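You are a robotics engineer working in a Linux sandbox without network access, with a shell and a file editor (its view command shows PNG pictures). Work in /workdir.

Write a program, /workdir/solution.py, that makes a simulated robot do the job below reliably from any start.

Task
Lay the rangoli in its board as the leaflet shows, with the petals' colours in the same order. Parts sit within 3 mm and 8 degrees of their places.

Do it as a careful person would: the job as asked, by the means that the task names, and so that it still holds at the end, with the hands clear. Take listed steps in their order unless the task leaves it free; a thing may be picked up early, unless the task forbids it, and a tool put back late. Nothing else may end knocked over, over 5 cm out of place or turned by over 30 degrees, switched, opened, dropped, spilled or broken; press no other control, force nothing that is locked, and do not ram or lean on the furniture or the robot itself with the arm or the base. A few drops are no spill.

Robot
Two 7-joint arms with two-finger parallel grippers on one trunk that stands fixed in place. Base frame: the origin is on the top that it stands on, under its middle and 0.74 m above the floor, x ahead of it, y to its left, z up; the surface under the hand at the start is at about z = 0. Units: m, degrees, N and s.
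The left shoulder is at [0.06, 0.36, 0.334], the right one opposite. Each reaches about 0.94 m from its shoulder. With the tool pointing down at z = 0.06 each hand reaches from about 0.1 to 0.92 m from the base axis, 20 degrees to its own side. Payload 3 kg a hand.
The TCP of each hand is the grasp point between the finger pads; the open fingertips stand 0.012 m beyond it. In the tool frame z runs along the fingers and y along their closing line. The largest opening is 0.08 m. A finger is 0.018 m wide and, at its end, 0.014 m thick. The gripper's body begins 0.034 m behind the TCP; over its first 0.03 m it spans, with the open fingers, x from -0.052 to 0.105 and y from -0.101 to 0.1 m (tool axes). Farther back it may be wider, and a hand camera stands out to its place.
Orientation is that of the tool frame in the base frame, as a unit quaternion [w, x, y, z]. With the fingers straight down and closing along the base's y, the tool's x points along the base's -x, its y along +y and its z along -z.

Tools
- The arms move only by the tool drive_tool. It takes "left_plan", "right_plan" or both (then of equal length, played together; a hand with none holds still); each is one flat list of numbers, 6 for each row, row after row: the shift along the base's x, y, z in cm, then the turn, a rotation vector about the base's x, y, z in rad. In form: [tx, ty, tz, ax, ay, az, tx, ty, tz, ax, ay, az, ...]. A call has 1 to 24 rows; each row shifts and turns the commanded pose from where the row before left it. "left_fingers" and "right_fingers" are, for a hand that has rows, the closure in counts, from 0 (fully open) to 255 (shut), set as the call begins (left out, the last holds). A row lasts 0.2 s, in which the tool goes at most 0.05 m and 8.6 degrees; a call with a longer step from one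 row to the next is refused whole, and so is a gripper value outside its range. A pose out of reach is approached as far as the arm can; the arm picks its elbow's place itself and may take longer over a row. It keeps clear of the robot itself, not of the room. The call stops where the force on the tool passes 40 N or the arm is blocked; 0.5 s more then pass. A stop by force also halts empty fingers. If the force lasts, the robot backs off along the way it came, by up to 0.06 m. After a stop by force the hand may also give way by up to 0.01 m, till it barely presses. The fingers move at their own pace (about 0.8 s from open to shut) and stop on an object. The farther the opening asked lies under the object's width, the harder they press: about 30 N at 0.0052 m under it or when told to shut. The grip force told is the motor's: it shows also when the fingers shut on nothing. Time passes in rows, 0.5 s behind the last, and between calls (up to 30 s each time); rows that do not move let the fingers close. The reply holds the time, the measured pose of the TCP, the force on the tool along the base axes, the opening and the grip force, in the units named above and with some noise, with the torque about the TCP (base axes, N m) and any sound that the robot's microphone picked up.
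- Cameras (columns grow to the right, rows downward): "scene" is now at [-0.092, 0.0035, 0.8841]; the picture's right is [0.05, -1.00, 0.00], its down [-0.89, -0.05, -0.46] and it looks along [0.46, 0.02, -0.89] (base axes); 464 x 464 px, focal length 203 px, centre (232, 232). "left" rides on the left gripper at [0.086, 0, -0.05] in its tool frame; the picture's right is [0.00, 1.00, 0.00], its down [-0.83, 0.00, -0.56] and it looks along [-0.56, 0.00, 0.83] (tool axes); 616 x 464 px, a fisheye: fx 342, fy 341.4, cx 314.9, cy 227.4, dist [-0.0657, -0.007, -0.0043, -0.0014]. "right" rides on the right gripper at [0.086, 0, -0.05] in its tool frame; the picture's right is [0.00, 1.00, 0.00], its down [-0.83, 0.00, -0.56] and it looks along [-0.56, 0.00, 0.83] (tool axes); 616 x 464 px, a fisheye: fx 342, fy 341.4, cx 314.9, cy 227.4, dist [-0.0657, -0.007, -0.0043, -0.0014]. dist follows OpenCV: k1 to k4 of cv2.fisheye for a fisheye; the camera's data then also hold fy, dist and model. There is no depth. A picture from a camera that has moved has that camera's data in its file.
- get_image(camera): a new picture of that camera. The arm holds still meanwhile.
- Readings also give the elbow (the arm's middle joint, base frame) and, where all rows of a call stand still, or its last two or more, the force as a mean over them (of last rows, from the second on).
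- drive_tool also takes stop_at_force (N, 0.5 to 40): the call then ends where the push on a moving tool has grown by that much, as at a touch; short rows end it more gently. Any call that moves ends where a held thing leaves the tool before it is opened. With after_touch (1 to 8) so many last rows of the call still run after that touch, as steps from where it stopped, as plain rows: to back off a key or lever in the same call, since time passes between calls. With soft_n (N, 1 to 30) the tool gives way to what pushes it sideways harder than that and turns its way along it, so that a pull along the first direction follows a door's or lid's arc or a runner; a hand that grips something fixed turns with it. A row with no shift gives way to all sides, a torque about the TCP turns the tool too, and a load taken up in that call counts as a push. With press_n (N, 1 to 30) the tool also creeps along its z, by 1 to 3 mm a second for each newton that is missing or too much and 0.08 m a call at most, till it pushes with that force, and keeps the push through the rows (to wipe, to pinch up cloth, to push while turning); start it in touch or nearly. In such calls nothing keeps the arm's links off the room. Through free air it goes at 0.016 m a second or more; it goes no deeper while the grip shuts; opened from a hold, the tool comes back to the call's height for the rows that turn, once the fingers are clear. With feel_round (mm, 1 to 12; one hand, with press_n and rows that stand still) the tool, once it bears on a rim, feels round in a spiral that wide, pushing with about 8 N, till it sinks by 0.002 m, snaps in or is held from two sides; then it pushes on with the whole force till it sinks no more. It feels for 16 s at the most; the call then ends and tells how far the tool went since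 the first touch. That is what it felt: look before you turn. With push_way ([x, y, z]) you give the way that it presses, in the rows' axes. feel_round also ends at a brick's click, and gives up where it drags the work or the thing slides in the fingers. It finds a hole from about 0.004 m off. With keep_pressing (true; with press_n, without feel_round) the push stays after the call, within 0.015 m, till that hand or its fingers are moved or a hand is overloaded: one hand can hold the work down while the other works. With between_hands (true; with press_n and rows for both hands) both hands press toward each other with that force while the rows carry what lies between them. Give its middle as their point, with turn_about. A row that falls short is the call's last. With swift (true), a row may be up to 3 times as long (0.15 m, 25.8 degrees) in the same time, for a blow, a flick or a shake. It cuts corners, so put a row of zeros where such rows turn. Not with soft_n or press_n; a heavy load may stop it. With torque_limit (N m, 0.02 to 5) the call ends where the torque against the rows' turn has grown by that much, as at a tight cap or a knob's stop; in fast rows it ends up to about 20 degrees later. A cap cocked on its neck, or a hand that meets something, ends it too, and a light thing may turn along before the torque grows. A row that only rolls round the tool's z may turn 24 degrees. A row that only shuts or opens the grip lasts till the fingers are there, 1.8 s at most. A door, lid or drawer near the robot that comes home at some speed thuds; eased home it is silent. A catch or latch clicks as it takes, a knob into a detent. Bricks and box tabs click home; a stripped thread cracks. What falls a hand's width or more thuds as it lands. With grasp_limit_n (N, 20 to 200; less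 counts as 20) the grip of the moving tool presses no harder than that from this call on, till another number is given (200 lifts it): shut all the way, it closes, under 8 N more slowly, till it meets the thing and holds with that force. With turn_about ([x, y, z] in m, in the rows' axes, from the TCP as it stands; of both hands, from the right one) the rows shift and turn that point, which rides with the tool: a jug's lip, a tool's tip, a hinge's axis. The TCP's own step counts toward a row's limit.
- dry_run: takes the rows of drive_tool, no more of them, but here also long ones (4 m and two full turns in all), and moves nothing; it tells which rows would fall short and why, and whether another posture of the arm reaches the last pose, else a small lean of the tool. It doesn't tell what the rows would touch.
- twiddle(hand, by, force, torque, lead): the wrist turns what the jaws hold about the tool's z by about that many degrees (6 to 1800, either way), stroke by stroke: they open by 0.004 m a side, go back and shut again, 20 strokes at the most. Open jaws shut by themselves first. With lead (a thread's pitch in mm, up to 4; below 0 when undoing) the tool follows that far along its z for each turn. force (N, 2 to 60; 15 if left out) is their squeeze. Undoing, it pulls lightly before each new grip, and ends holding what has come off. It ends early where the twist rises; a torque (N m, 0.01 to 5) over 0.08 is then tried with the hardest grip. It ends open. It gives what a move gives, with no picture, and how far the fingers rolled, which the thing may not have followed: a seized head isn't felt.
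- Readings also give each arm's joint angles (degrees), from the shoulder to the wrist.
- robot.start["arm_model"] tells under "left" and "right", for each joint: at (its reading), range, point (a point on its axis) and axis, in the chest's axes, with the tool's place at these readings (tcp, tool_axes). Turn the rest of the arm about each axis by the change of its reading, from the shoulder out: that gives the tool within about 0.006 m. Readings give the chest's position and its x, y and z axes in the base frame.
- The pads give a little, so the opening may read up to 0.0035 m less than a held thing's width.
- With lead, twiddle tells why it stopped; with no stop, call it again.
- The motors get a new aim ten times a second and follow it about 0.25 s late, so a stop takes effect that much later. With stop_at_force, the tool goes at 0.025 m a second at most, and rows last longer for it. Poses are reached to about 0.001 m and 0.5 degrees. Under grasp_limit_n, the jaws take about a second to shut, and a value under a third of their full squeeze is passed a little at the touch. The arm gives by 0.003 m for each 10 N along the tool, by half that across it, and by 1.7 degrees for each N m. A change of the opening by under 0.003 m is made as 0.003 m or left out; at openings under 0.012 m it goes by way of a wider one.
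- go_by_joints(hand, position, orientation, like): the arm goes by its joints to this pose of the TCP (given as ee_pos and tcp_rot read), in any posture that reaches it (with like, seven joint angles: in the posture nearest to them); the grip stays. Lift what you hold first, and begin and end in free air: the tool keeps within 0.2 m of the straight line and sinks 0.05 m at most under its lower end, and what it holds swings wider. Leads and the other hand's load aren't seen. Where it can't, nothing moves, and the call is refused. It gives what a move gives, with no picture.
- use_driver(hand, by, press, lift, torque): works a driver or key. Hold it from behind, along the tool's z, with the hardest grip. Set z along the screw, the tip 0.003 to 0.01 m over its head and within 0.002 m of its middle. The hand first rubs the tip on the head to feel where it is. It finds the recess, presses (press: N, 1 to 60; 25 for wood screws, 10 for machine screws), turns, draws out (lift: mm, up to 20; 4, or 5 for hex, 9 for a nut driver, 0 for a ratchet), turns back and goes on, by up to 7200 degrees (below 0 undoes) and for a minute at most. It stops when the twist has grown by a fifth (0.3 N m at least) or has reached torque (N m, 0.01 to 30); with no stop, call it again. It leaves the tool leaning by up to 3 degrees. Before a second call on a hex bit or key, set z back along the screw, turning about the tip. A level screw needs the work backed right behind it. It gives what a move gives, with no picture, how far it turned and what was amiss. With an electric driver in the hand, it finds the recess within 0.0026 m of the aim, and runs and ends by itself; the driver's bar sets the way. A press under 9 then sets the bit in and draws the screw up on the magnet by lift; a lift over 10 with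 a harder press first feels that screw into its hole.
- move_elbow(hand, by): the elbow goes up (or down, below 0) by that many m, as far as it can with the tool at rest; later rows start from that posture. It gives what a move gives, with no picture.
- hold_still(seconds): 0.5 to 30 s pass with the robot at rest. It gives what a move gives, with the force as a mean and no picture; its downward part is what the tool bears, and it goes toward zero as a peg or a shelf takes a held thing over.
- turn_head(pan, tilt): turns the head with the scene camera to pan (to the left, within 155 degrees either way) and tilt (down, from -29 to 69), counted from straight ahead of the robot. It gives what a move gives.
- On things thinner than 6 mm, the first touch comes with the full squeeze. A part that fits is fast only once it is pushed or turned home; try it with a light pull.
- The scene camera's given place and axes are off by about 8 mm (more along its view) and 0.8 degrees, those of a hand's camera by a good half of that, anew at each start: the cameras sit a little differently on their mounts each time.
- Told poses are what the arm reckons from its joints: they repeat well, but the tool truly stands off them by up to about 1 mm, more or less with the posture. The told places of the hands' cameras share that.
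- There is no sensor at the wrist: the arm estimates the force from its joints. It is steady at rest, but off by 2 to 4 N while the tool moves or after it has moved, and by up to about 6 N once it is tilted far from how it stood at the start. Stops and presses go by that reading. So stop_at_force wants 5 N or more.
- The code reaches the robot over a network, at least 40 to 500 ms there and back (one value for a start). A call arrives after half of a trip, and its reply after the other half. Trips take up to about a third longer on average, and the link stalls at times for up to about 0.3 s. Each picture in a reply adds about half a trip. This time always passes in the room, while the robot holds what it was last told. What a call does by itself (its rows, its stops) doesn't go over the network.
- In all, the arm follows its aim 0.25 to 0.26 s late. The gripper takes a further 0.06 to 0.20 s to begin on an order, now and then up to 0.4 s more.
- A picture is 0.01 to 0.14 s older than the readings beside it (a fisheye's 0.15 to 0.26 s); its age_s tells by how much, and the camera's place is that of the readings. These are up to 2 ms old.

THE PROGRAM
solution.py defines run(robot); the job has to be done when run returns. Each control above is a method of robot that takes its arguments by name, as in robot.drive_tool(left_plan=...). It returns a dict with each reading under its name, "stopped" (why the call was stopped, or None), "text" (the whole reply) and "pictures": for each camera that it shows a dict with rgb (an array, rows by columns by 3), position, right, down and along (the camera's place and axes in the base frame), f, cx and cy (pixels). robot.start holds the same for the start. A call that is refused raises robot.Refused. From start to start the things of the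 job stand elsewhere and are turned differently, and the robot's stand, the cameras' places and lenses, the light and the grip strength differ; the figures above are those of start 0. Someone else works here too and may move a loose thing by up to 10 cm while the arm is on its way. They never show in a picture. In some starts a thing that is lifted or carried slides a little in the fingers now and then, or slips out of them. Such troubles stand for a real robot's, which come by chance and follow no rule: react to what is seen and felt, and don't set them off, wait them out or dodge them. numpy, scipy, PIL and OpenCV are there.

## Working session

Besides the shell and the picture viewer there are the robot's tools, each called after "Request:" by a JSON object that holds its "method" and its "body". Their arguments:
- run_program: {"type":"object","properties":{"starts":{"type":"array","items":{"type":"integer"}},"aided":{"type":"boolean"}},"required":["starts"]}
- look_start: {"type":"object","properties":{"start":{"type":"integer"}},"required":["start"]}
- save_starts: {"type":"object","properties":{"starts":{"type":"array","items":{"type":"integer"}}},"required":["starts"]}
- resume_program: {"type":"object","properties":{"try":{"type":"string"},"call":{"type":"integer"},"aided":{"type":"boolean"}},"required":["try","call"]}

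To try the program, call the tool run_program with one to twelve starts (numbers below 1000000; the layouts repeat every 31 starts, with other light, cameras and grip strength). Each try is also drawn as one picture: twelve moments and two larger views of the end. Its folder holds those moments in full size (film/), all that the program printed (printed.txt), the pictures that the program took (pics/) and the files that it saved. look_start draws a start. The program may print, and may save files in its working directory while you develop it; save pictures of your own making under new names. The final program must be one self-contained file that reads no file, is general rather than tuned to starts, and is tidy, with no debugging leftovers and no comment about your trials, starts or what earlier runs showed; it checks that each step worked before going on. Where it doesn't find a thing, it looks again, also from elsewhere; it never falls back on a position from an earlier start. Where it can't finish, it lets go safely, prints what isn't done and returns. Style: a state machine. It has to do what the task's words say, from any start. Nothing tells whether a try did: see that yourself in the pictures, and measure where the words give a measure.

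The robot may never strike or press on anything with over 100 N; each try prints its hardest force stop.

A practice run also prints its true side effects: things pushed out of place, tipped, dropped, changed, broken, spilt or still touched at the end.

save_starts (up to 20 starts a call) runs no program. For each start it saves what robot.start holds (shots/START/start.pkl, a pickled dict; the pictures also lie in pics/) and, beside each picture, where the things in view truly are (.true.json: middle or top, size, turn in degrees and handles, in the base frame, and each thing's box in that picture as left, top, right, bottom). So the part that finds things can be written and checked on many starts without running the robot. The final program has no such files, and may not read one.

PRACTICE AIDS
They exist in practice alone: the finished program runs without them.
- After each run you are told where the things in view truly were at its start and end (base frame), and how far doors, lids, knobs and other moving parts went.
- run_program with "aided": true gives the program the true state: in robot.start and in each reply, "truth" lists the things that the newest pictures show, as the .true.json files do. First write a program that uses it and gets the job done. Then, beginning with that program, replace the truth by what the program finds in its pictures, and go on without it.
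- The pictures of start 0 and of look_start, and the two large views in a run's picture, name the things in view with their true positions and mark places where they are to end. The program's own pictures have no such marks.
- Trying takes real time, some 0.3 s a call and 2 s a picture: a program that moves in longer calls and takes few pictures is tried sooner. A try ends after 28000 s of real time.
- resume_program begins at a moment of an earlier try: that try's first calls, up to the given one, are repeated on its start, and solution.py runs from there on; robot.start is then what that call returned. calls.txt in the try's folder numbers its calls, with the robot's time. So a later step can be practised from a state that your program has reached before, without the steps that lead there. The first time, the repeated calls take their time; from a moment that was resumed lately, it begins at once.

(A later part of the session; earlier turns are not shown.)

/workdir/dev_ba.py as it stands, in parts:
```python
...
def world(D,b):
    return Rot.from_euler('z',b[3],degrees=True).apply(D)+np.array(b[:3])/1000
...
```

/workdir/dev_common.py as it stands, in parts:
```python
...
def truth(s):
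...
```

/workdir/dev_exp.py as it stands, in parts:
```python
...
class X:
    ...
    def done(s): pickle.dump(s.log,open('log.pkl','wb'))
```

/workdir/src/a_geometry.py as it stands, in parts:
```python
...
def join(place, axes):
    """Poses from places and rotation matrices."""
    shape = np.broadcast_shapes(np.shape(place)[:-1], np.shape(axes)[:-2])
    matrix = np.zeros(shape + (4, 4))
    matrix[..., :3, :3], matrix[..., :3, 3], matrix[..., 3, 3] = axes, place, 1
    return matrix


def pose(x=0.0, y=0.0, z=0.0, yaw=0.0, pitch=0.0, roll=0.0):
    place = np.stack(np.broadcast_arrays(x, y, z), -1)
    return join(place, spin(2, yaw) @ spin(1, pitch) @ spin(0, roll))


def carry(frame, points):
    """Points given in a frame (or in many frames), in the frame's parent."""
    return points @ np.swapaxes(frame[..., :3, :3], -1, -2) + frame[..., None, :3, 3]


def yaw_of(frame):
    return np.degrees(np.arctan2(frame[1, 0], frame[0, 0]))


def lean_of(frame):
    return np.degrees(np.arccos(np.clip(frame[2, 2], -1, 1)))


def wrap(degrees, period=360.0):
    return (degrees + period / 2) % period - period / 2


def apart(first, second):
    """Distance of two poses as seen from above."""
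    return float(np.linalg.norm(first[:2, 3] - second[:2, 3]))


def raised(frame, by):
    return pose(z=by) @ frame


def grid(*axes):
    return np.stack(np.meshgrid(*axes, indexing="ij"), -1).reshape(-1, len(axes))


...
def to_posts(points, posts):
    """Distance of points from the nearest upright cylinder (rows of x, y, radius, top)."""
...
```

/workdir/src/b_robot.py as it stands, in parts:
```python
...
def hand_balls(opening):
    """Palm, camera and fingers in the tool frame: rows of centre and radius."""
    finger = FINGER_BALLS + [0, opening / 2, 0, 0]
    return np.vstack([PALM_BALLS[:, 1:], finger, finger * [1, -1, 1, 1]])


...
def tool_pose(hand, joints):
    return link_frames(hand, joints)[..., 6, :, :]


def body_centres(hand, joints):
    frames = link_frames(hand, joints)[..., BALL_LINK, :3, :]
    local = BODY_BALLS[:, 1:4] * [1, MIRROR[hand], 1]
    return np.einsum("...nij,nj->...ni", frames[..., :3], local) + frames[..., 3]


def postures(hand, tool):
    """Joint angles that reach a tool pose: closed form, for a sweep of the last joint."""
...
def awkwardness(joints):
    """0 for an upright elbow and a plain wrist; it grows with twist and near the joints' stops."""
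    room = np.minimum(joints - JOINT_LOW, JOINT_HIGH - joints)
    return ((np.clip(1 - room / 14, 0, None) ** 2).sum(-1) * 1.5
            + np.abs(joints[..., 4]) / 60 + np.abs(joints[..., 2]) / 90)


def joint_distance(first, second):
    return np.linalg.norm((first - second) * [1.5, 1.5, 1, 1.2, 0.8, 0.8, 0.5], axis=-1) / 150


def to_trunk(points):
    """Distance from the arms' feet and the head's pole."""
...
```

```bash
cd /workdir && cat > src/c_things.py <<'EOF'
# ---------------------------------------------------------------- the things

BOARD_RADIUS, BOARD_TOP, RIM_TOP = 0.152, 0.018, 0.023
BOARD_DOTS = np.array([(radius * np.cos(angle), radius * np.sin(angle), 0.0187)
                       for sector in np.radians(np.arange(0, 360, 60))
                       for radius, angle in [(0.102, sector), (0.140, sector)]
                       + [(0.144, sector + 0.1 * step) for step in (-3, -2, -1, 1, 2, 3)]])
DISH_FLOOR = 0.012
LEAFLET_WIDTH, LEAFLET_DEPTH, LEAFLET_HEIGHT = 0.42, 0.193, 0.265
LEAFLET_SLANT = np.degrees(np.arctan2(LEAFLET_DEPTH / 2, LEAFLET_HEIGHT))


@dataclass(frozen=True, eq=False)
class Shape:
    """A kind of part. Its frame lies in the middle of its underside, x towards a petal's tip."""
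    name: str
    length: float
    width: float
    height: float
    waist: float        # where along x it is widest
    bare: float         # so much of its foot has to stand out of the fingers to go into its place
    posts: tuple        # upright cylinders that make it up: x, radius, top
    ring: float = 0.0   # distance of its pockets from the board's middle

    @property
    def round(self):
        return not self.ring


LARGE = Shape("large petal", 0.067, 0.038, 0.020, -0.011, 0.0075,
              ((-0.014, 0.0195, 0.022), (0.004, 0.0165, 0.022), (0.024, 0.009, 0.022)), 0.1055)
SMALL = Shape("small petal", 0.042, 0.024, 0.020, -0.007, 0.0075,
              ((-0.009, 0.0123, 0.022), (0.003, 0.0103, 0.022), (0.015, 0.006, 0.022)), 0.0595)
DISH = Shape("lamp dish", 0.052, 0.052, 0.020, 0.0, 0.0075, ((0.0, 0.026, 0.022),))
LIGHT = Shape("tea light", 0.037, 0.037, 0.017, 0.0, 0.0105, ((0.0, 0.0185, 0.018), (0.0, 0.006, 0.035)))
LAYING_ORDER = (DISH, LIGHT, SMALL, LARGE)


@dataclass(eq=False)
class Part:
    shape: Shape
    colour: str
    frame: np.ndarray
    seen_from: float = 1.0      # distance of the camera that placed it

    def __str__(self):
        return f"{self.colour} {self.shape.name}"

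    def posts(self):
        x, radius, top = np.array(self.shape.posts).T
        centres = carry(self.frame, np.stack([x, 0 * x, top], -1))
        return np.column_stack([centres[:, :2], radius, centres[:, 2]])

    def balls(self):
        """Its lower half as balls in its own frame."""
        return np.array([(x, 0, radius, radius) for x, radius, _ in self.shape.posts])


@dataclass(eq=False)
class Slot:
    shape: Shape
    colour: str
    on_board: np.ndarray
    part: Part = None

    def __str__(self):
        where = "in the middle" if self.shape.round else f"at {yaw_of(self.on_board):.0f} degrees"
        return f"{self.colour} {self.shape.name} {where}"

    def takes(self, part):
        return self.part is None and (part.shape, part.colour) == (self.shape, self.colour)


class World:
    """What is known to stand on the table, and how far balls keep clear of it."""

    def __init__(self):
        self.board = None
        self.leaflet = None         # middle of its front foot; x runs to its back
        self.parts = []
        self.strangers = np.zeros((0, 4))
        self.unknown_below = LEAFLET_HEIGHT + 0.02

    def to_leaflet(self, points):
        x, y, z = np.moveaxis((points - self.leaflet[:3, 3]) @ self.leaflet[:3, :3], -1, 0)
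        slant = np.radians(LEAFLET_SLANT)
        face = (np.abs(x - LEAFLET_DEPTH / 2) - LEAFLET_DEPTH / 2) * np.cos(slant) + z * np.sin(slant)
        face, edge = np.maximum(face, z - LEAFLET_HEIGHT), np.abs(y) - LEAFLET_WIDTH / 2
        return np.where((face > 0) & (edge > 0), np.hypot(face, edge), np.maximum(face, edge))

    def to_tall(self, points):
        distance = to_posts(points, self.strangers)
        return distance if self.leaflet is None else np.minimum(distance, self.to_leaflet(points))

    def to_low(self, points, without=()):
        posts = [post for part in self.parts if part not in without for post in part.posts()]
        if self.board is not None:
            posts.append((*self.board[:2, 3], BOARD_RADIUS, RIM_TOP))
        return np.minimum(to_posts(points, posts), points[..., 2] - self.unknown_below)

    def hand_gap(self, tool, balls, without=()):
        """Clearance of the hand at tool poses; below 0 it is too near to something."""
        centres, radius = carry(tool, balls[:, :3]), balls[:, 3]
        columns = np.hypot(centres[..., 0] - SHOULDER["left"][0], np.abs(centres[..., 1]) - SHOULDER["left"][1])
        pole = np.hypot(centres[..., 0], centres[..., 1]) - 0.038
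        kept_out = np.minimum(np.minimum(columns - COLUMN_KEEP_OUT, pole), to_trunk(centres) - 0.004)
        margin = np.where(radius > 0.015, 0.003, 0.001)
        gap = np.min([self.to_low(centres, without) - margin, self.to_tall(centres) - 0.008, kept_out], 0)
        return (gap - radius).min(-1)

    def arm_gap(self, hand, joints, other_joints):
        """Clearance of an arm's links from the things, the trunk, each other and the other arm."""
        centres = body_centres(hand, joints)
        first, second = FOLDING_PAIRS
        folded = (np.linalg.norm(centres[..., first, :] - centres[..., second, :], axis=-1)
                  - BALL_RADIUS[first] - BALL_RADIUS[second]).min(-1)
        outer, radius = centres[..., BALL_LINK >= 2, :], BALL_RADIUS[BALL_LINK >= 2]
        other = body_centres(OTHER[hand], other_joints)
        to_other = (np.linalg.norm(outer[..., None, :] - other, axis=-1) - BALL_RADIUS).min(-1) - 0.012
        things = np.minimum(self.to_tall(outer) - 0.02, outer[..., 2] - self.unknown_below - 0.07)
        things = np.where(BALL_LINK[BALL_LINK >= 2] < 6, things, np.inf)
        return np.minimum(folded - 0.005, (np.min([things, to_other, to_trunk(outer)], 0) - radius).min(-1))


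EOF
cat > src/d_planner.py <<'EOF'
# ---------------------------------------------------------------- planning

CARRY_HEIGHT = 0.10         # of the tool, over the table and over the board
LOOK_ABOVE = 0.05           # the last look at a part is taken this far above its grip
PARKED = np.array([-60.0, -15.0, 0.0, 118.0, 0.0, 77.0, -45.0])


@dataclass(eq=False)
class Grip:
    on_part: np.ndarray     # the tool in the part's frame
    width: float
    cost: float


@dataclass(eq=False)
class Reach:
    """A tool pose at the table, with the postures that stand above it and can go down to it."""
    grip: Grip
    tool: np.ndarray
    opening: float
    joints: np.ndarray
    costs: np.ndarray


@dataclass(eq=False)
class Errand:
    """A part, the hand and grip that take it, and where it goes: a slot or a free spot."""
    part: Part
    hand: str
    pick: Reach
    pick_joints: np.ndarray
    goal: np.ndarray
    slot: Slot
    cost: float


def grip_at(shape, x, yaw, tilt, bare, width, cost):
    drop = FINGERTIP * np.cos(np.radians(tilt)) + FINGER_HALF_WIDTH * abs(np.sin(np.radians(tilt)))
    place = pose(x=x, z=bare + drop * (1 - 0.004 * abs(tilt) * (shape is not LIGHT)))
    return Grip(place @ pose(yaw=yaw, pitch=tilt) @ DOWNWARD, width, cost + (tilt / 15) ** 2)


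def laying_grips(shape):
    """Groups of grips that serve to lay a part; a round part may change its grip within a group."""
    if shape.round:
        return [[grip_at(shape, 0, yaw, tilt, shape.bare, shape.width, 0) for yaw in range(0, 360, 15)]
                for tilt in ((0,) if shape is LIGHT else (0, 15, -15))]
    return [[grip_at(shape, shape.waist + 0.002, yaw, tilt, shape.bare, shape.width, 0)]
            for tilt in (0, 15, -15) for yaw in (0, 180)]


def shifting_grips(shape):
    """Groups of grips that serve to move a part out of a tight place."""
    groups = []
    for tilt in (0, -15, 15, -28, 30, 45):
        for offset in (0, -0.005, 0.005):
            cost = abs(offset) * 200
            if shape.round:
                grips = [grip_at(shape, 0, yaw, tilt, 0.005, shape.width, cost) for yaw in range(0, 360, 10)]
                for grip in grips:
                    grip.on_part[:2, 3] += offset * np.array([grip.on_part[1, 1], -grip.on_part[0, 1]])
                groups.append(grips)
                continue
            for flip in (0, 180):
                groups += [[grip_at(shape, shape.waist + offset, flip + skew, tilt, 0.005, shape.width + 0.002,
                                    cost + abs(skew) / 10)] for skew in (0, -12, 12, -24, 24)]
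                if not offset:
                    groups += [[grip_at(shape, 0, flip + 90 + skew, tilt, 0.005, shape.length, 2.5 + abs(skew) / 5)]
                               for skew in (0, -10, 10)]
    return sorted(groups, key=lambda group: group[0].cost)


class Planner:
    def __init__(self, world, joints_of):
        self.world = world
        self.joints_of = joints_of
        self.failed = []            # hand, tool pose and posture that the robot could not take
        self.random = np.random.default_rng(0)

    def free_postures(self, hand, tool, other_joints=PARKED):
        joints = postures(hand, tool)
        for failed_hand, failed_tool, failed_joints in self.failed:
            if failed_hand == hand and apart(failed_tool, tool) < 0.01 and np.abs(failed_tool - tool)[:3, :3].max() < 0.1:
                joints = joints[joint_distance(joints, failed_joints) > 0.4]
        joints = joints[np.argsort(awkwardness(joints))[:60]]
        return joints[self.world.arm_gap(hand, joints, other_joints) > 0]

    def reach(self, hand, grip, tool, above, plays, without):
        """How the hand gets down to a tool pose, with the first finger play that has room; or None."""
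        if np.linalg.norm(tool[:2, 3] - SHOULDER[hand][:2]) > 0.93:
            return None
        column = np.array([tool, raised(tool, above / 3), raised(tool, above)])
        for play in plays:
            opening = min(grip.width + 2 * play, FULL_OPENING)
            gap = self.world.hand_gap(column, hand_balls(opening), without).min()
            if gap >= 0:
                break
        else:
            return None
        low = self.free_postures(hand, tool)
        high = self.free_postures(hand, column[-1]) if len(low) else low
        if not len(high):
            return None
        step = joint_distance(high[:, None], low[None])
        costs = awkwardness(high) + (awkwardness(low) + 4 * step + 1e3 * (step > 0.3)).min(1)
        best = np.argsort(costs)[:8]
        best = best[costs[best] < 1e3]
        tight = 150 * (plays[0] - play)
        return Reach(grip, tool, opening, high[best], costs[best] / 2 + tight) if len(best) else None

    def pick_reach(self, hand, part, grip, without=()):
        return self.reach(hand, grip, part.frame @ grip.on_part, LOOK_ABOVE, (0.009, 0.006, 0.004, 0.0025),
                          (part, *without))

    def place_reach(self, hand, part, grip, goal):
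        tool = goal @ grip.on_part
        beneath = [other for other in self.world.parts if other.shape is DISH and apart(other.frame, goal) < 0.01]
        return self.reach(hand, grip, tool, self.hover_above(part, tool), (0.004, 0.002), (part, *beneath))

    @staticmethod
    def hover_above(part, tool):
        return max(CARRY_HEIGHT - tool[2, 3], 0.06)

    def errands(self, part, hand, groups, goals):
        """For each group of grips and each goal (pose, slot), the cheapest errand if there is one."""
        for group in groups:
            picks = [reach for grip in group if (reach := self.pick_reach(hand, part, grip))]
            if not picks:
                continue
            for goal, slot in goals:
                best = None
                for place in filter(None, (self.place_reach(hand, part, grip, goal) for grip in group)):
                    for pick in picks:
                        costs = (pick.costs + 0.3 * joint_distance(pick.joints, self.joints_of(hand))
                                 + (place.costs + joint_distance(pick.joints[:, None], place.joints[None])).min(1))
                        if best is None or costs.min() + pick.grip.cost < best.cost:
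                            best = Errand(part, hand, pick, pick.joints[costs.argmin()], goal, slot,
                                          costs.min() + pick.grip.cost)
                if best:
                    yield best

    def laying(self, part, slots, working_hand):
        """The best errand that takes the part straight to one of the slots, or None."""
        goals = [(self.world.board @ slot.on_board, slot) for slot in slots if slot.takes(part)]
        best = None
        for group in laying_grips(part.shape):
            for hand in HANDS:
                change = 0.8 * (hand != working_hand)
                if best is None or best.cost > group[0].cost + change:
                    for errand in self.errands(part, hand, [group], goals):
                        errand.cost += change
                        if best is None or errand.cost < best.cost:
                            best = errand
        return best

    def shifting(self, part, slots, spots):
        """An errand that takes the part to a free spot from which it can be laid, or None."""
        verdicts = {}

        def can_be_laid(goal):
            key = goal.round(3).tobytes()
            if key not in verdicts:
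                frame, part.frame = part.frame, goal
                verdicts[key] = not slots or self.laying(part, slots, None) is not None
                part.frame = frame
            return verdicts[key]

        options = []
        for group in shifting_grips(part.shape):
            if options and min(errand.cost for errand in options) < group[0].cost + 3:
                break
            for hand in HANDS:
                if not any(self.pick_reach(hand, part, grip) for grip in group):
                    continue
                for spot in self.spots_for(hand, part, spots):
                    turns = (0,) if part.shape.round else (0, 45, -45, 90, -90)
                    goals = [(pose(*spot, yaw=yaw_of(part.frame) + turn), None) for turn in turns]
                    errands = sorted(self.errands(part, hand, [group], goals), key=lambda errand: errand.cost)
                    errand = next((errand for errand in errands if can_be_laid(errand.goal)), None)
                    if errand:
                        options.append(errand)
                        break
        return min(options, key=lambda errand: errand.cost, default=None)

    def spots_for(self, hand, part, spots):
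        """A few bare spots with room for the hand, near the part and at an easy distance from the arms."""
        points = np.column_stack([spots, np.full(len(spots), 0.012)])
        room = np.minimum(self.world.to_low(points + [0, 0, 0.1]) + 1, self.world.to_tall(points) - 0.06)
        posts = [post for other in self.world.parts if other is not part for post in other.posts()]
        room = np.minimum(room, to_posts(points, posts + [(*self.world.board[:2, 3], BOARD_RADIUS - 0.015, 1)]))
        to_arm = {name: np.linalg.norm(spots - SHOULDER[name][:2], axis=1) for name in HANDS}
        cost = (np.linalg.norm(spots - part.frame[:2, 3], axis=1) + 8 * np.clip(0.075 - room, 0, None)
                + 4 * np.clip(0.36 - np.minimum(*to_arm.values()), 0, None) + 4 * np.clip(to_arm[hand] - 0.7, 0, None))
        usable = (room > part.shape.length / 2 + 0.018) & (to_trunk(points) > 0.14)
        chosen = []
        for spot in spots[usable][np.argsort(cost[usable])]:
            if len(chosen) < 4 and all(np.linalg.norm(spot - other) > 0.07 for other in chosen):
                chosen.append(spot)
        return chosen

    def route(self, hand, goal, opening, load=None, without=()):
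        """Postures from the present one to the goal, with free straight ways in joint space between them.

        load: balls of a held part in the tool frame. It is carried low and level where that can be done.
        """
        start, other = self.joints_of(hand), self.joints_of(OTHER[hand])
        balls = hand_balls(opening) if load is None else np.vstack([hand_balls(opening), load])
        ends = tool_pose(hand, np.array([start, goal]))

        def slack(joints):
            tool = tool_pose(hand, joints)
            centres = carry(tool, balls[:, :3])
            wide = np.minimum(self.world.to_low(centres, without) - 0.014, self.world.to_tall(centres) - 0.018)
            return np.stack([self.world.arm_gap(hand, joints, other), self.world.hand_gap(tool, balls, without),
                             (wide - balls[:, 3]).min(-1)], -1)

        allowed = np.minimum(slack(np.array([start, goal])).min(0) - 0.001, 0)

        def free(joints):
            return (slack(joints) >= allowed).all(-1)

        def way(first, second):
            return np.linspace(first, second, int(np.abs(second - first).max() / 2) + 3)

        direct = way(start, goal)
        if free(direct).all() and (load is None or tool_pose(hand, direct)[:, 2, 3].max() < ends[:, 2, 3].max() + 0.04):
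            return [goal]
        for spread in (0, 18, 40):
            nodes = self.waypoints(hand, start, goal, spread)
            nodes = np.vstack([start, goal, nodes[free(nodes)]])
            lengths = joint_distance(nodes[:, None], nodes[None])
            costs = lengths + 0.1
            if load is not None:
                tool = tool_pose(hand, nodes)
                burden = 8 * np.clip(tool[:, 2, 3] - CARRY_HEIGHT, 0, None) + 3 * (1 + tool[:, 2, 2])
                costs += lengths * (burden[:, None] + burden[None] + lengths)
            checked = set()
            for _ in range(150):
                before = dijkstra(costs, indices=1, return_predecessors=True)[1]
                if before[0] < 0:
                    break
                path = [0]
                while path[-1] != 1:
                    path.append(before[path[-1]])
                for i, j in zip(path, path[1:]):
                    if (i, j) not in checked and not free(way(nodes[i], nodes[j])).all():
                        costs[i, j] = costs[j, i] = 0
                        break
                    checked.add((i, j))
                else:
                    return list(nodes[path[1:]])
        return None

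    def waypoints(self, hand, start, goal, spread):
        """Postures near the straight way between two others: swung round the column, raised, or scattered."""
        column = SHOULDER[hand][:2]
        ends = tool_pose(hand, np.array([start, goal]))[:, :3, 3]
        offsets = ends[:, :2] - column
        polar = np.column_stack([np.linalg.norm(offsets, axis=1), np.arctan2(offsets[:, 1], offsets[:, 0]), ends[:, 2]])
        nodes = []
        for share in np.linspace(0, 1, 7):
            between = start + share * (goal - start)
            tool = tool_pose(hand, between)
            radius, azimuth, height = polar[0] + share * (polar[1] - polar[0])
            for out, up in grid((0, -0.1, 0.05, 0.15), (0, 0.04, 0.12, 0.28)):
                tool[:3, 3] = *(column + (radius + out) * np.array([np.cos(azimuth), np.sin(azimuth)])), height + up
                joints = postures(hand, tool)
                if len(joints):
                    nodes.append(joints[joint_distance(joints, between).argmin()])
        if spread:
            nodes += list(np.linspace(start, goal, 250) + self.random.normal(0, spread, (250, 7)))
        return np.clip(np.reshape(nodes, (-1, 7)), JOINT_LOW, JOINT_HIGH)


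EOF
cat > build.sh <<'EOF'
cd /workdir && cat src/[a-z]_*.py > rangoli.py
EOF
sh build.sh
cat > dev_plan.py <<'EOF'
import sys,time
from dev_common import truth,load
from rangoli import *
np.set_printoptions(precision=3,suppress=True,linewidth=200)
def parts_from(T):
    out=[]
    for t in T:
        n=t['name']; c=t['centre']
        if 'petal' in n: sh=LARGE if 'large' in n else SMALL; col=n.split()[1]
        elif 'dish' in n: sh,col=DISH,'red'
        elif 'light' in n: sh,col=LIGHT,'white'
        else: continue
        out.append(Part(sh,col,pose(c[0],c[1],t['foot_top_z'][0],yaw=t['yaw'])))
    return out
def world_from(T):
    w=World(); w.unknown_below=0
    for t in T:
        c=t['centre']
        if t['name']=='rangoli board': w.board=pose(c[0],c[1],0,yaw=wrap(t['yaw']+30,60))
        if t['name']=='leaflet': w.leaflet=pose(c[0],c[1],0,yaw=wrap(t['yaw']+90,180))@pose(x=-LEAFLET_DEPTH/2)
        if 'mug' in t['name']: w.strangers=np.array([[c[0],c[1],.06,.085]])
    w.parts=parts_from(T); return w
def slots_std():
    S=[Slot(DISH,'red',pose(z=BOARD_TOP)),Slot(LIGHT,'white',pose(z=BOARD_TOP+DISH_FLOOR))]
    for k in range(6): S.append(Slot(SMALL,['green','yellow'][k%2],pose(yaw=-30-60*k)@pose(x=SMALL.ring,z=BOARD_TOP)))
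    for k in range(6): S.append(Slot(LARGE,['orange','pink','blue'][k%3],pose(yaw=-60*k)@pose(x=LARGE.ring,z=BOARD_TOP)))
    return S
if __name__=='__main__':
  print(tool_pose('right',PARKED))
  for s in map(int,sys.argv[1:]):
    w=world_from(truth(s)); S=slots_std(); J={h:PARKED.copy() for h in HANDS}; P=Planner(w,lambda h:J[h]); hand='right'
    spots=grid(np.arange(.15,.62,.02),np.arange(-.6,.6,.02)); log=[]; t0=time.time()
    for sh in LAYING_ORDER:
        while True:
            todo=[p for p in w.parts if p.shape is sh and not any(x.part is p for x in S)]
            if not todo: break
            es=[e for p in todo if (e:=P.laying(p,S,hand))]
            if not es:
                es=[e for p in todo if (e:=P.shifting(p,S,spots))]
            if not es:
                print('  STUCK',[(str(p),p.frame[:2,3],round(yaw_of(p.frame))) for p in todo]); w.parts=[p for p in w.parts if p not in todo]; break
            e=min(es,key=lambda e:e.cost)
            if e.hand!=hand: J[hand]=PARKED.copy()
            hand=e.hand
            r1=P.route(hand,e.pick_joints,e.pick.opening); J[hand]=e.pick_joints
            if e.part.shape.round: G=[Grip(pose(yaw=y)@e.pick.grip.on_part,e.pick.grip.width,0) for y in range(0,360,15)]
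            else: G=[e.pick.grip]
            R=[r for g in G if (r:=P.place_reach(hand,e.part,g,e.goal))]
            q=min(((c+joint_distance(j,J[hand]),tuple(j)) for r in R for c,j in zip(r.costs,r.joints)))[1]; q=np.array(q)
            b=e.part.balls(); b[:,:3]=carry(np.linalg.inv(e.pick.grip.on_part),b[:,:3])
            ph=postures(hand,raised(e.pick.tool,P.hover_above(e.part,e.pick.tool))); J[hand]=ph[joint_distance(ph,J[hand]).argmin()]
            r2=P.route(hand,q,e.pick.grip.width,b,(e.part,))
            zmax=0
            if r2:
                for a,b2 in zip([J[hand]]+r2,r2): zmax=max(zmax,tool_pose(hand,np.linspace(a,b2,10))[:,2,3].max())
            J[hand]=q
            tilt=round(180-lean_of(e.pick.tool))
            if not e.slot or tilt or not r1 or not r2 or e.cost>4 or zmax>.16: print('   ',e.part,e.part.frame[:2,3],hand,'slot' if e.slot else e.goal[:2,3],'tilt',tilt,'cost %.1f'%e.cost,e.pick_joints.round(),r1 and len(r1),r2 and len(r2),'zmax %.2f'%zmax)
            log.append(hand[0].upper() if e.slot else hand[0])
            e.part.frame=e.goal
            if e.slot: e.slot.part=e.part
    print(s,''.join(log),round(time.time()-t0,1),flush=True)
EOF
export OMP_NUM_THREADS=1 OPENBLAS_NUM_THREADS=1; timeout 550 python dev_plan.py 0 1 4
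```

```text
[[-0.966  0.259 -0.     0.299]
 [ 0.259  0.966  0.    -0.774]
 [ 0.     0.    -1.     0.448]
 [ 0.     0.     0.     1.   ]]
    red lamp dish [ 0.344 -0.405] right slot tilt 15 cost 3.4 [-14.   1.   6. 166.  -6.  28.  -4.] 1 1 zmax 0.10
    orange large petal [0.602 0.323] left slot tilt 0 cost 1.2 [   5.   26.   -2.  127.    2.   27. -123.] None 3 zmax 0.10
    pink large petal [0.198 0.229] right slot tilt 15 cost 2.9 [ 52.  36.  24. 114.   2.  35.  81.] 1 1 zmax 0.10
0 RRRRRLLLLLLRRR 33.0
    white tea light [0.093 0.037] right [0.21 0.02] tilt 28 cost 4.6 [  76.   19.    7.  137.    5.   52. -171.] 1 1 zmax 0.10
    green small petal [ 0.245 -0.188] right slot tilt 0 cost 5.3 [  68.   14.  -33.  153. -153.  -17.  -16.] 1 3 zmax 0.12
    yellow small petal [ 0.601 -0.047] left [ 0.59 -0.1 ] tilt 15 cost 3.0 [  37.   52.    1.   76.   -1.   67. -182.] 2 1 zmax 0.10
    yellow small petal [0.513 0.235] left [0.43 0.1 ] tilt 0 cost 3.5 [ 16.  18.  -1. 143.   1.  19.  -6.] 1 1 zmax 0.10
    yellow small petal [0.43 0.1 ] right slot tilt 15 cost 3.3 [  50.   37.    2.  104.   -7.   54. -192.] 2 2 zmax 0.10
    blue large petal [0.405 0.728] left slot tilt 15 cost 3.7 [-43.  24.  -4. 127.  -1.  44.  -7.] 1 1 zmax 0.11
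    orange large petal [0.269 0.753] left slot tilt 15 cost 3.6 [-99.  18.  34. 146.  14.  21.  70.] 1 1 zmax 0.10
    pink large petal [0.481 0.605] left slot tilt 15 cost 4.4 [ -52.   22.   18.  145.  -13.    0. -192.] 1 1 zmax 0.10
    pink large petal [0.371 0.582] left slot tilt 15 cost 6.3 [ -3.  13. -29. 164.   1.  -9.  26.] 1 1 zmax 0.10
    blue large petal [0.285 0.576] left slot tilt 15 cost 7.5 [-42.   3.  -3. 163.  31.  25.  27.] 1 1 zmax 0.11
1 RrRRRRRlRlRLLLLL 28.7
    white tea light [ 0.123 -0.25 ] left [0.21 0.06] tilt 28 cost 7.1 [ 72.  34.  11. 130.   0. -10. -14.] 2 1 zmax 0.10Traceback (most recent call last):
  File "/workdir/dev_plan.py", line 51, in <module>
    ph=postures(hand,raised(e.pick.tool,P.hover_above(e.part,e.pick.tool))); J[hand]=ph[joint_distance(ph,J[hand]).argmin()]
                                                                                        ~~~~~~~~~~~~~~~~~~~~~~~~~~~~~~~~~^^
ValueError: attempt to get argmin of an empty sequence
```

```bash
cd /workdir && cat > /tmp/t.py <<'EOF'
import sys; sys.path.insert(0,'/workdir')
from dev_plan import *
w=world_from(truth(0)); J={h:PARKED.copy() for h in HANDS}; P=Planner(w,lambda h:J[h])
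goal=np.array([5,26,-2,127,2,27,-123.])
J['left']=np.array([43,26,-2,127,2,27,-23.])
for st in (PARKED,J['left']):
    J['left']=st
    way=np.linspace(st,goal,12); T=tool_pose('left',way)
    print(np.c_[T[:,:3,3],w.arm_gap('left',way,PARKED),w.hand_gap(T,hand_balls(.056))])
    t=time.time(); print(P.route('left',goal,.056),time.time()-t)
print(w.leaflet)
EOF
python /tmp/t.py
```

```text
[[0.299 0.774 0.448 0.164 0.289]
 [0.351 0.764 0.416 0.163 0.305]
 [0.402 0.745 0.383 0.162 0.316]
 [0.449 0.719 0.349 0.161 0.325]
 [0.493 0.685 0.315 0.16  0.301]
 [0.531 0.645 0.28  0.159 0.266]
 [0.563 0.599 0.245 0.158 0.231]
 [0.587 0.549 0.209 0.157 0.196]
 [0.604 0.496 0.174 0.145 0.16 ]
 [0.614 0.442 0.139 0.103 0.125]
 [0.615 0.387 0.104 0.074 0.074]
 [0.608 0.333 0.07  0.031 0.01 ]]
[array([   5.,   26.,   -2.,  127.,    2.,   27., -123.])] 0.01628398895263672
[[ 0.475  0.001  0.07   0.097  0.025]
 [ 0.496  0.027  0.07   0.077  0.002]
 [ 0.515  0.054  0.07   0.058 -0.019]
 [ 0.533  0.082  0.07   0.041 -0.037]
 [ 0.549  0.111  0.07   0.026 -0.054]
 [ 0.563  0.141  0.07   0.012 -0.068]
 [ 0.575  0.171  0.07   0.    -0.077]
 [ 0.586  0.203  0.07  -0.01  -0.07 ]
 [ 0.594  0.235  0.07  -0.019 -0.064]
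 [ 0.601  0.267  0.07  -0.018 -0.043]
 [ 0.605  0.3    0.07   0.002 -0.017]
 [ 0.608  0.333  0.07   0.031  0.01 ]]
[array([ 23.236,   8.549,  -1.32 , 147.381,   0.559,  24.046, -72.   ]), array([   2.214,    8.547,    0.587,  147.381,   -0.137,   24.045, -121.5  ]), array([   5.,   26.,   -2.,  127.,    2.,   27., -123.])] 1.5576119422912598
[[ 1.    -0.017  0.     0.563]
 [ 0.017  1.     0.     0.03 ]
 [ 0.     0.     1.     0.   ]
 [ 0.     0.     0.     1.   ]]
```

```bash
cd /workdir && python - <<'EOF'
import re
s=open('src/d_planner.py').read()
old=s[s.index("            checked = set()\n"):s.index("    def waypoints")]
new='''            path = self.shortest_path(nodes, costs, lambda i, j: (slack(way(nodes[i], nodes[j])) - allowed).min(-1))
            if path:
                return list(nodes[path[1:]])
        return None

    @staticmethod
    def shortest_path(nodes, costs, slack_along):
        """From node 0 to node 1. Ways are tried only when they lie on the best path that is left."""
        checked, spans = set(), nodes[None] - nodes[:, None]
        for _ in range(120):
            before = dijkstra(costs, indices=1, return_predecessors=True)[1]
            if before[0] < 0:
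                break
            path = [0]
            while path[-1] != 1:
                path.append(before[path[-1]])
            for i, j in zip(path, path[1:]):
                slack = np.zeros(1) if (i, j) in checked else slack_along(i, j)
                if slack.min() < 0:
                    blocked = (nodes[i] + spans[i, j] * slack.argmin() / (len(slack) - 1) - nodes)[:, None]
                    share = np.clip((blocked * spans).sum(-1) / ((spans ** 2).sum(-1) + 1e-9), 0, 1)
                    costs[joint_distance(share[..., None] * spans, blocked) < -1.5 * slack.min()] = 0
                    costs[i, j] = costs[j, i] = 0
                    break
                checked.add((i, j))
            else:
                return path
        return None

'''
s=s.replace(old,new)
s=s.replace("cost + (tilt / 15) ** 2)","cost + abs(tilt) / 9)")
open('src/d_planner.py','w').write(s)
s=open('dev_plan.py').read()
s=s.replace("            ph=postures(hand,raised(e.pick.tool,P.hover_above(e.part,e.pick.tool))); J[hand]=ph[joint_distance(ph,J[hand]).argmin()]\n","")
s=s.replace("e.cost>4","e.cost>5").replace("not e.slot or tilt or","not e.slot or")
open('dev_plan.py','w').write(s)
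EOF
sh build.sh; export OMP_NUM_THREADS=1 OPENBLAS_NUM_THREADS=1; (timeout 570 python dev_plan.py $(seq 0 2 30) > /tmp/p0.txt 2>&1 &  timeout 570 python dev_plan.py $(seq 1 2 29) > /tmp/p1.txt 2>&1; wait); cat /tmp/p0.txt /tmp/p1.txt | sed 's/  */ /g' | cut -c1-170
```

```text
[[-0.966 0.259 -0. 0.299]
 [ 0.259 0.966 0. -0.774]
 [ 0. 0. -1. 0.448]
 [ 0. 0. 0. 1. ]]
 orange large petal [0.602 0.323] left slot tilt 0 cost 1.2 [ 5. 26. -2. 127. 2. 27. -123.] 3 None zmax 0.00
0 RRRRRLLLLLLRRR 21.8
 yellow small petal [ 0.589 -0.382] right slot tilt 0 cost 1.1 [ -1. 24. -1. 131. 1. 25. -98.] 2 None zmax 0.00
 yellow small petal [ 0.245 -0.422] right slot tilt 15 cost 8.0 [ -32. 16. -10. 157. -148. -23. 7.] 1 4 zmax 0.10
 blue large petal [0.256 0.321] right slot tilt 15 cost 5.9 [54. 50. 20. 87. -1. 46. 87.] 2 1 zmax 0.14
2 RRRRRLLRRRRLLR 15.9
 white tea light [ 0.123 -0.25 ] left [0.21 0.06] tilt 28 cost 6.7 [ 72. 34. 11. 130. 0. -10. -14.] 2 1 zmax 0.10
 yellow small petal [ 0.237 -0.435] right [ 0.39 -0.5 ] tilt 15 cost 7.7 [-50. 21. 37. 155. 150. -27. 26.] 1 1 zmax 0.10
 green small petal [ 0.135 -0.484] right [ 0.33 -0.6 ] tilt 15 cost 9.7 [ -44. 15. -32. 162. -151. -22. -20.] 1 1 zmax 0.10
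 green small petal [ 0.33 -0.6 ] right slot tilt 0 cost 5.8 [ -41. 6. -0. 163. 0. 11. -170.] 1 1 zmax 0.10
 orange large petal [0.244 0.281] right slot tilt 0 cost 6.5 [ 72. 42. 2. 97. -2. 41. -136.] 2 1 zmax 0.11
4 RlLLLRRrRrRRRRLLR 24.7
 blue large petal [0.295 0.38 ] left slot tilt 0 cost 6.0 [ 18. 13. -32. 154. -154. -16. 26.] 1 1 zmax 0.10
6 RLLLLRRRRRLRL 12.5
 green small petal [ 0.517 -0.444] right slot tilt 0 cost 5.2 [-12. 18. 1. 143. -1. 20. 18.] 1 3 zmax 0.10
 yellow small petal [ 0.277 -0.492] right slot tilt 0 cost 8.6 [-57. 15. 35. 153. 151. -17. 72.] 1 3 zmax 0.10
 green small petal [ 0.225 -0.403] left [ 0.41 -0.24] tilt 28 cost 7.8 [ 43. 68. 44. 76. -21. 39. -63.] 2 1 zmax 0.10
 orange large petal [0.128 0.109] right slot tilt 15 cost 7.9 [ 93. 20. -9. 135. -9. 38. -29.] 1 3 zmax 0.10
 blue large petal [0.194 0.265] left slot tilt 15 cost 8.2 [ 46. 14. 14. 160. 150. -22. -180.] 1 4 zmax 0.10
8 RLLLRRlLLLRRRL 17.1
 red lamp dish [ 0.225 -0.396] right slot tilt 15 cost 6.9 [ -7. 15. 16. 160. 151. -22. 2.] 1 1 zmax 0.10
 white tea light [ 0.545 -0.372] right slot tilt 0 cost 1.4 [ 1. 19. -2. 140. 2. 22. -190.] 2 None zmax 0.00
 green small petal [ 0.126 -0.557] right slot tilt 15 cost 10.7 [ -40. 22. -38. 151. -155. -29. -30.] 1 1 zmax 0.10
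 blue large petal [0.224 0.247] right slot tilt 0 cost 6.6 [ 75. 36. 1. 109. -1. 35. -88.] 2 3 zmax 0.10
10 RRRRRLRRRRRRLR 13.7
 green small petal [ 0.277 -0.482] right slot tilt 0 cost 5.1 [ -6. 14. -32. 153. -153. -16. 96.] 2 1 zmax 0.10
 green small petal [ 0.174 -0.281] left [ 0.37 -0.2 ] tilt 15 cost 3.0 [ 58. 38. 20. 112. 0. 23. -57.] 2 1 zmax 0.10
 green small petal [ 0.11 -0.031] right [ 0.37 -0.2 ] tilt 15 cost 6.1 [ 47. 7. 31. 159. 17. 26. -148.] 2 1 zmax 0.10
 pink large petal [0.214 0.262] right [0.39 0.24] tilt 15 cost 4.0 [ 66. 37. 10. 114. -0. 16. -22.] 2 1 zmax 0.10
12 LLLLRRlLrRRRRLLrR 19.6
 green small petal [ 0.266 -0.439] right slot tilt 15 cost 9.7 [-64. 25. 42. 147. 160. -29. 46.] 1 4 zmax 0.10
 yellow small petal [ 0.108 -0.198] left [ 0.37 -0.18] tilt 0 cost 3.4 [ 85. 27. 1. 127. -1. 27. 26.] 2 2 zmax 0.10
14 RLLRLRlLLLLRRR 14.6
 white tea light [ 0.284 -0.573] right slot tilt 0 cost 7.9 [ 58. 42. -80. 164. 82. 41. 15.] 2 1 zmax 0.11
 yellow small petal [ 0.292 -0.648] right slot tilt 0 cost 5.5 [ -50. 8. -2. 160. 1. 12. -140.] 1 1 zmax 0.10
 green small petal [ 0.129 -0.627] right slot tilt 0 cost 7.9 [-107. 19. 39. 149. 145. -20. -87.] 1 3 zmax 0.10
 yellow small petal [ 0.373 -0.464] right slot tilt 15 cost 8.4 [ 75. 34. -73. 159. 48. 33. 101.] 4 3 zmax 0.10
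 green small petal [ 0.267 -0.459] right slot tilt 15 cost 12.3 [ -94. 15. 39. 162. -141. -9. -130.] 1 1 zmax 0.12
 blue large petal [0.314 0.143] right slot tilt 15 cost 7.1 [ 35. 30. 26. 129. -1. 16. -58.] 1 1 zmax 0.11
16 RRRRRRRRRLLLRR 20.0
 white tea light [ 0.529 -0.648] right slot tilt 0 cost 5.6 [-32. 26. 0. 127. -0. 27. -4.] 1 3 zmax 0.11
 green small petal [ 0.336 -0.524] right slot tilt 15 cost 5.8 [-23. 3. -4. 164. 58. 18. 44.] 1 1 zmax 0.10
 yellow small petal [ 0.282 -0.516] right slot tilt 0 cost 7.9 [-64. 18. 37. 149. 147. -20. -92.] 1 1 zmax 0.10
 yellow small petal [ 0.104 -0.569] right [ 0.33 -0.6 ] tilt 30 cost 6.7 [-28. 1. -49. 167. -1. 42. -2.] 1 1 zmax 0.10
 yellow small petal [ 0.33 -0.6 ] right slot tilt 0 cost 5.6 [ -40. 7. -1. 161. 1. 11. -192.] 1 1 zmax 0.10
 STUCK [('green small petal', array([ 0.227, -0.566]), -128)]
 blue large petal [0.123 0.166] left slot tilt 15 cost 10.3 [ 84. 20. -25. 150. -154. -29. -190.] 2 4 zmax 0.10
 orange large petal [0.14 0.008] right [0.21 0. ] tilt 0 cost 3.9 [ 77. 9. 0. 159. -0. 12. -78.] 1 1 zmax 0.10
18 RRRRRRrRRRLLLrL 195.6
 pink large petal [0.562 0.271] left [0.57 0.32] tilt 0 cost 3.2 [ 10. 21. 0. 137. -0. 22. 9.] 1 1 zmax 0.10
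20 LRRRLLLLLRRRRlL 16.8
 pink large petal [0.269 0.442] left slot tilt 15 cost 10.9 [ 28. 27. -51. 150. -153. -29. -57.] 2 1 zmax 0.10
22 RRRRRLLLLLLLL 14.3
 red lamp dish [ 0.195 -0.318] left slot tilt 15 cost 6.2 [ 30. 83. 74. 79. -64. 77. -96.] 2 4 zmax 0.36
 yellow small petal [ 0.292 -0.452] right slot tilt 0 cost 6.0 [ 4. 14. -34. 154. -152. -17. -4.] 1 1 zmax 0.10
 blue large petal [0.225 0.404] left [0.41 0.44] tilt 15 cost 7.4 [ 6. 20. -35. 156. -150. -27. -22.] 1 1 zmax 0.10
24 LRRLLLRRRRRRlL 16.2
 yellow small petal [ 0.611 -0.377] right [ 0.61 -0.42] tilt 0 cost 1.9 [ -2. 26. 0. 127. -0. 26. 51.] 3 1 zmax 0.10
 pink large petal [0.26 0.382] left slot tilt 15 cost 8.4 [ -46. 24. 41. 149. 157. -29. -141.] 2 5 zmax 0.10
26 RRRRRRrRRRRLLL 15.0
 red lamp dish [ 0.186 -0.469] right slot tilt 15 cost 7.0 [-30. 14. 11. 160. 152. -22. -2.] 1 1 zmax 0.10
 yellow small petal [ 0.29 -0.457] right slot tilt 0 cost 6.0 [ 3. 14. -33. 153. -152. -17. 24.] 1 1 zmax 0.10
 yellow small petal [ 0.218 -0.313] right slot tilt 15 cost 8.0 [ 9. 14. -16. 160. -150. -22. -2.] 1 3 zmax 0.10
 pink large petal [0.603 0.208] left [0.61 0.3 ] tilt 0 cost 5.1 [ 17. 26. -1. 127. 1. 27. -14.] 2 1 zmax 0.10
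 blue large petal [0.077 0.117] right [0.19 0.06] tilt 0 cost 5.3 [ 35. 30. 48. 138. -49. 30. -86.] 2 1 zmax 0.10
28 RRRRLLRRRRLLlLrR 15.0
 white tea light [ 0.162 -0.231] left [ 0.21 -0.04] tilt 15 cost 3.2 [ 55. 36. 23. 114. 3. 35. -102.] 2 1 zmax 0.10
 yellow small petal [ 0.31 -0.521] right slot tilt 0 cost 5.7 [ -3. 21. -39. 145. -144. -22. -135.] 1 1 zmax 0.10
 green small petal [ 0.218 -0.501] right slot tilt 15 cost 7.7 [ -33. 20. -26. 151. -148. -29. -6.] 1 1 zmax 0.10
 green small petal [ 0.529 -0.357] right [ 0.45 -0.42] tilt 0 cost 3.6 [ 1. 18. -1. 143. 1. 19. 9.] 2 1 zmax 0.10
 orange large petal [0.194 0.274] right [0.33 0.12] tilt 15 cost 5.6 [ 56. 42. 21. 103. 2. 39. -99.] 2 1 zmax 0.10
30 RlLRRRRRrRRRRRLrL 15.9
[[-0.966 0.259 -0. 0.299]
 [ 0.259 0.966 0. -0.774]
 [ 0. 0. -1. 0.448]
 [ 0. 0. 0. 1. ]]
 white tea light [0.093 0.037] right [0.21 0.02] tilt 28 cost 4.2 [ 76. 19. 7. 137. 5. 52. -171.] 1 1 zmax 0.10
 green small petal [ 0.245 -0.188] right slot tilt 0 cost 5.3 [ 68. 14. -33. 153. -153. -17. -16.] 1 1 zmax 0.11
 yellow small petal [ 0.601 -0.047] right [ 0.61 -0.1 ] tilt 0 cost 3.1 [ 29. 36. 1. 109. -1. 35. -99.] None 1 zmax 0.10
 yellow small petal [0.513 0.235] right [0.43 0.1 ] tilt 0 cost 3.4 [53. 55. -0. 73. 0. 52. 74.] 1 1 zmax 0.10
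 pink large petal [0.371 0.582] left slot tilt 15 cost 7.2 [ -3. 13. -29. 164. 1. -9. -154.] 3 1 zmax 0.10
 blue large petal [0.285 0.576] left slot tilt 15 cost 8.2 [-42. 3. -3. 163. 31. 25. 27.] 1 1 zmax 0.10
1 RrRRRRRrRrRLLLLL 24.1
 yellow small petal [ 0.323 -0.419] right slot tilt 0 cost 5.6 [ 18. 18. -40. 150. -144. -20. -42.] 1 2 zmax 0.10
 yellow small petal [ 0.218 -0.356] right slot tilt 15 cost 9.5 [ 19. 17. -35. 160. -149. -25. -20.] 2 3 zmax 0.10
 green small petal [ 0.245 -0.488] right [ 0.35 -0.58] tilt 0 cost 6.1 [ -55. 12. 28. 156. 156. -15. -178.] 2 1 zmax 0.10
 orange large petal [0.143 0.146] right slot tilt 0 cost 5.3 [ 82. 23. -1. 133. 1. 24. -20.] 1 1 zmax 0.10
 blue large petal [0.244 0.338] right slot tilt 15 cost 7.7 [ 42. 60. 41. 83. -26. 49. -75.] 2 1 zmax 0.14
3 RRRRRRRrRRRRRRR 18.8
 yellow small petal [ 0.366 -0.549] right slot tilt 0 cost 5.8 [ -29. 6. -2. 163. 1. 11. -147.] 1 3 zmax 0.10
 green small petal [ 0.116 -0.621] right slot tilt 15 cost 6.3 [-39. 16. -15. 154. 137. -16. -42.] 2 1 zmax 0.10
 yellow small petal [ 0.302 -0.503] right slot tilt 0 cost 8.0 [-58. 19. 36. 147. 148. -21. 33.] 1 1 zmax 0.10
 green small petal [ 0.191 -0.623] right slot tilt 0 cost 8.2 [-92. 20. 36. 146. 147. -21. -24.] 1 1 zmax 0.10
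5 RRRRRRRRRRLLLL 17.3
 yellow small petal [ 0.233 -0.369] left slot tilt 15 cost 6.2 [ 35. 79. 65. 71. -57. 63. -63.] 2 4 zmax 0.10
 blue large petal [0.225 0.333] left slot tilt 15 cost 7.9 [ -0. 15. -15. 160. -150. -22. -180.] 1 1 zmax 0.10
 pink large petal [0.11 0.04] right [0.21 0.02] tilt 28 cost 5.4 [ 12. 28. 59. 151. 5. 24. -115.] 1 1 zmax 0.10
7 RRRRRRLLLRRLrR 12.0
 white tea light [ 0.38 -0.516] right slot tilt 0 cost 5.1 [-26. 6. -0. 163. 0. 11. 27.] 1 2 zmax 0.15
 yellow small petal [ 0.277 -0.476] right slot tilt 0 cost 8.0 [-52. 14. 33. 153. 152. -17. -39.] 1 1 zmax 0.10
 yellow small petal [ 0.106 -0.539] right slot tilt 15 cost 11.0 [ -45. 20. -41. 156. -149. -27. -29.] 1 2 zmax 0.15
 green small petal [ 0.166 -0.205] left [0.21 0. ] tilt 0 cost 3.8 [ 79. 30. -0. 120. 0. 30. -101.] 2 1 zmax 0.10
 pink large petal [ 0.117 -0.048] right [ 0.21 -0.02] tilt 15 cost 6.0 [ 69. 5. 9. 161. 24. 26. -154.] 1 1 zmax 0.10
9 RRRRRRRlLLLLLRrR 14.9
 green small petal [ 0.265 -0.37 ] left slot tilt 15 cost 5.6 [ 44. 67. 44. 68. -30. 57. -76.] 2 1 zmax 0.11
 yellow small petal [ 0.098 -0.243] left [ 0.41 -0.28] tilt 28 cost 8.3 [ 40. 41. 41. 125. -0. 10. -68.] 1 1 zmax 0.10
 blue large petal [0.117 0.006] right [0.21 0.04] tilt 15 cost 6.5 [ 40. 11. 38. 158. 29. 18. -124.] 1 1 zmax 0.10
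 pink large petal [0.206 0.304] right [0.39 0.22] tilt 15 cost 6.8 [ 34. 71. 60. 80. -48. 70. -106.] 2 1 zmax 0.10
11 RRRLLRLlLLRRRrRrR 16.7
 red lamp dish [ 0.22 -0.475] right slot tilt 15 cost 6.8 [-17. 15. 4. 157. 149. -22. -12.] 1 1 zmax 0.10
 white tea light [ 0.118 -0.624] right slot tilt 0 cost 7.9 [ -47. 17. -40. 150. -147. -20. -147.] 1 2 zmax 0.13
 green small petal [ 0.321 -0.743] right slot tilt 0 cost 5.6 [-57. 16. 1. 145. -1. 19. -16.] 1 1 zmax 0.10
 yellow small petal [ 0.245 -0.578] right slot tilt 0 cost 8.0 [-79. 19. 37. 147. 147. -21. -60.] 1 1 zmax 0.10
 yellow small petal [ 0.493 -0.442] right [ 0.41 -0.54] tilt 0 cost 3.7 [-11. 15. 0. 148. -0. 17. 14.] 1 1 zmax 0.10
 yellow small petal [ 0.41 -0.54] right slot tilt 0 cost 5.3 [-25. 10. -1. 157. 1. 13. 87.] 1 1 zmax 0.10
 pink large petal [0.159 0.208] right [0.23 0.04] tilt 0 cost 3.5 [ 79. 29. 1. 121. -1. 29. 94.] 1 1 zmax 0.10
13 RRRRRRRrRRRLLLrR 16.8
 white tea light [ 0.187 -0.234] left [ 0.19 -0.06] tilt 0 cost 2.0 [ 78. 33. -0. 115. 0. 32. -56.] 1 1 zmax 0.10
 yellow small petal [ 0.207 -0.422] right slot tilt 15 cost 8.6 [ 20. 21. -49. 158. -150. -26. -42.] 1 2 zmax 0.10
 blue large petal [0.355 0.493] left slot tilt 15 cost 6.0 [-16. 3. -6. 164. 44. 22. 36.] 1 3 zmax 0.10
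15 LlLLLLLRRRRRRRL 19.5
 white tea light [ 0.388 -0.505] right slot tilt 0 cost 5.1 [-26. 6. 2. 163. -1. 11. 30.] 1 2 zmax 0.15
 green small petal [ 0.287 -0.534] right slot tilt 0 cost 6.1 [ -66. 18. 37. 148. 147. -20. -166.] 1 1 zmax 0.10
 yellow small petal [ 0.285 -0.461] right slot tilt 0 cost 8.2 [-49. 13. 31. 154. 154. -16. -12.] 1 1 zmax 0.10
 green small petal [ 0.14 -0.529] right slot tilt 15 cost 9.4 [ -80. 15. -8. 158. -150. -22. 7.] 1 3 zmax 0.10
 green small petal [ 0.596 -0.544] right [ 0.51 -0.6 ] tilt 0 cost 3.5 [ -20. 28. 1. 123. -1. 28. -101.] 3 1 zmax 0.10
 yellow small petal [ 0.149 -0.263] left [ 0.25 -0.06] tilt 28 cost 9.6 [ 59. 37. 22. 125. -0. -5. -29.] 1 3 zmax 0.10
 pink large petal [0.101 0.008] right [0.21 0. ] tilt 15 cost 3.1 [ 62. 11. 17. 152. 16. 29. -148.] 1 1 zmax 0.10
17 RRRRRRrRlLLLLLRrR 18.3
 green small petal [ 0.348 -0.431] right slot tilt 0 cost 5.6 [ 16. 21. -37. 145. -146. -22. -115.] 1 1 zmax 0.10
 green small petal [ 0.251 -0.45 ] right slot tilt 15 cost 6.8 [ -42. 16. -5. 156. -147. -23. 14.] 1 3 zmax 0.10
 orange large petal [ 0.151 -0.06 ] left [ 0.19 -0.06] tilt 0 cost 3.5 [ 77. 13. 0. 152. -0. 15. -63.] 1 1 zmax 0.10
19 RRRLLLRRRRRLRlL 15.3
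 white tea light [ 0.221 -0.533] right slot tilt 0 cost 6.3 [ -23. 12. -31. 155. -157. -16. 30.] 1 1 zmax 0.11
 green small petal [ 0.295 -0.534] right slot tilt 15 cost 5.1 [-34. 1. -3. 166. 4. 28. 3.] 1 1 zmax 0.10
 blue large petal [0.265 0.388] right [0.41 0.24] tilt 15 cost 5.0 [ 54. 75. 38. 47. -24. 70. -99.] 2 1 zmax 0.10
21 LRRLRRRRRRLrL 13.4
 red lamp dish [ 0.072 -0.536] right slot tilt 15 cost 8.2 [-73. 14. 9. 159. 152. -22. -4.] 1 1 zmax 0.10
 white tea light [ 0.303 -0.458] right slot tilt 0 cost 8.2 [ -52. 16. 39. 151. 148. -19. -188.] 1 1 zmax 0.11
 yellow small petal [ 0.365 -0.608] right slot tilt 0 cost 5.5 [-38. 9. -1. 157. 1. 13. -24.] 3 1 zmax 0.10
 yellow small petal [ 0.468 -0.46 ] right slot tilt 15 cost 6.9 [-30. 15. 15. 159. 1. -7. -15.] 1 1 zmax 0.10
 green small petal [ 0.261 -0.584] right slot tilt 15 cost 10.6 [ 6. 16. -33. 155. 135. -6. 101.] 1 1 zmax 0.10
 blue large petal [0.259 0.147] left slot tilt 0 cost 6.2 [ 15. 19. 42. 148. 142. -21. -128.] 1 2 zmax 0.11
 pink large petal [ 0.098 -0.038] left [ 0.21 -0.02] tilt 15 cost 3.7 [ 34. 16. 44. 155. 16. 16. -110.] 2 1 zmax 0.10
23 RRRRRRRRRLLLLlL 15.8
 orange large petal [0.289 0.506] left slot tilt 0 cost 5.1 [ -2. 17. -38. 151. -147. -19. 9.] 1 1 zmax 0.10
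 blue large petal [0.264 0.659] left slot tilt 0 cost 5.7 [-54. 8. -2. 161. 1. 12. 12.] 1 3 zmax 0.10
 pink large petal [0.408 0.482] left slot tilt 15 cost 8.8 [-65. 14. 37. 166. -14. -8. -29.] 2 1 zmax 0.11
 STUCK [('orange large petal', array([0.22 , 0.487]), -96)]
25 RRRRRRRRLLLLL 54.5
 blue large petal [0.175 0.28 ] right [0.33 0.12] tilt 15 cost 4.0 [ 68. 35. 11. 117. 1. 14. -26.] 2 1 zmax 0.10
27 RRRLLRRRRRRLrL 13.5
 green small petal [ 0.331 -0.478] right slot tilt 15 cost 5.5 [ -4. 1. -19. 166. -22. 26. -20.] 1 1 zmax 0.10
 blue large petal [0.223 0.331] right [0.39 0.22] tilt 0 cost 3.2 [ 47. 55. 37. 85. -38. 52. -62.] 2 1 zmax 0.10
29 RRRRRLLRRRRLLrL 14.8
```

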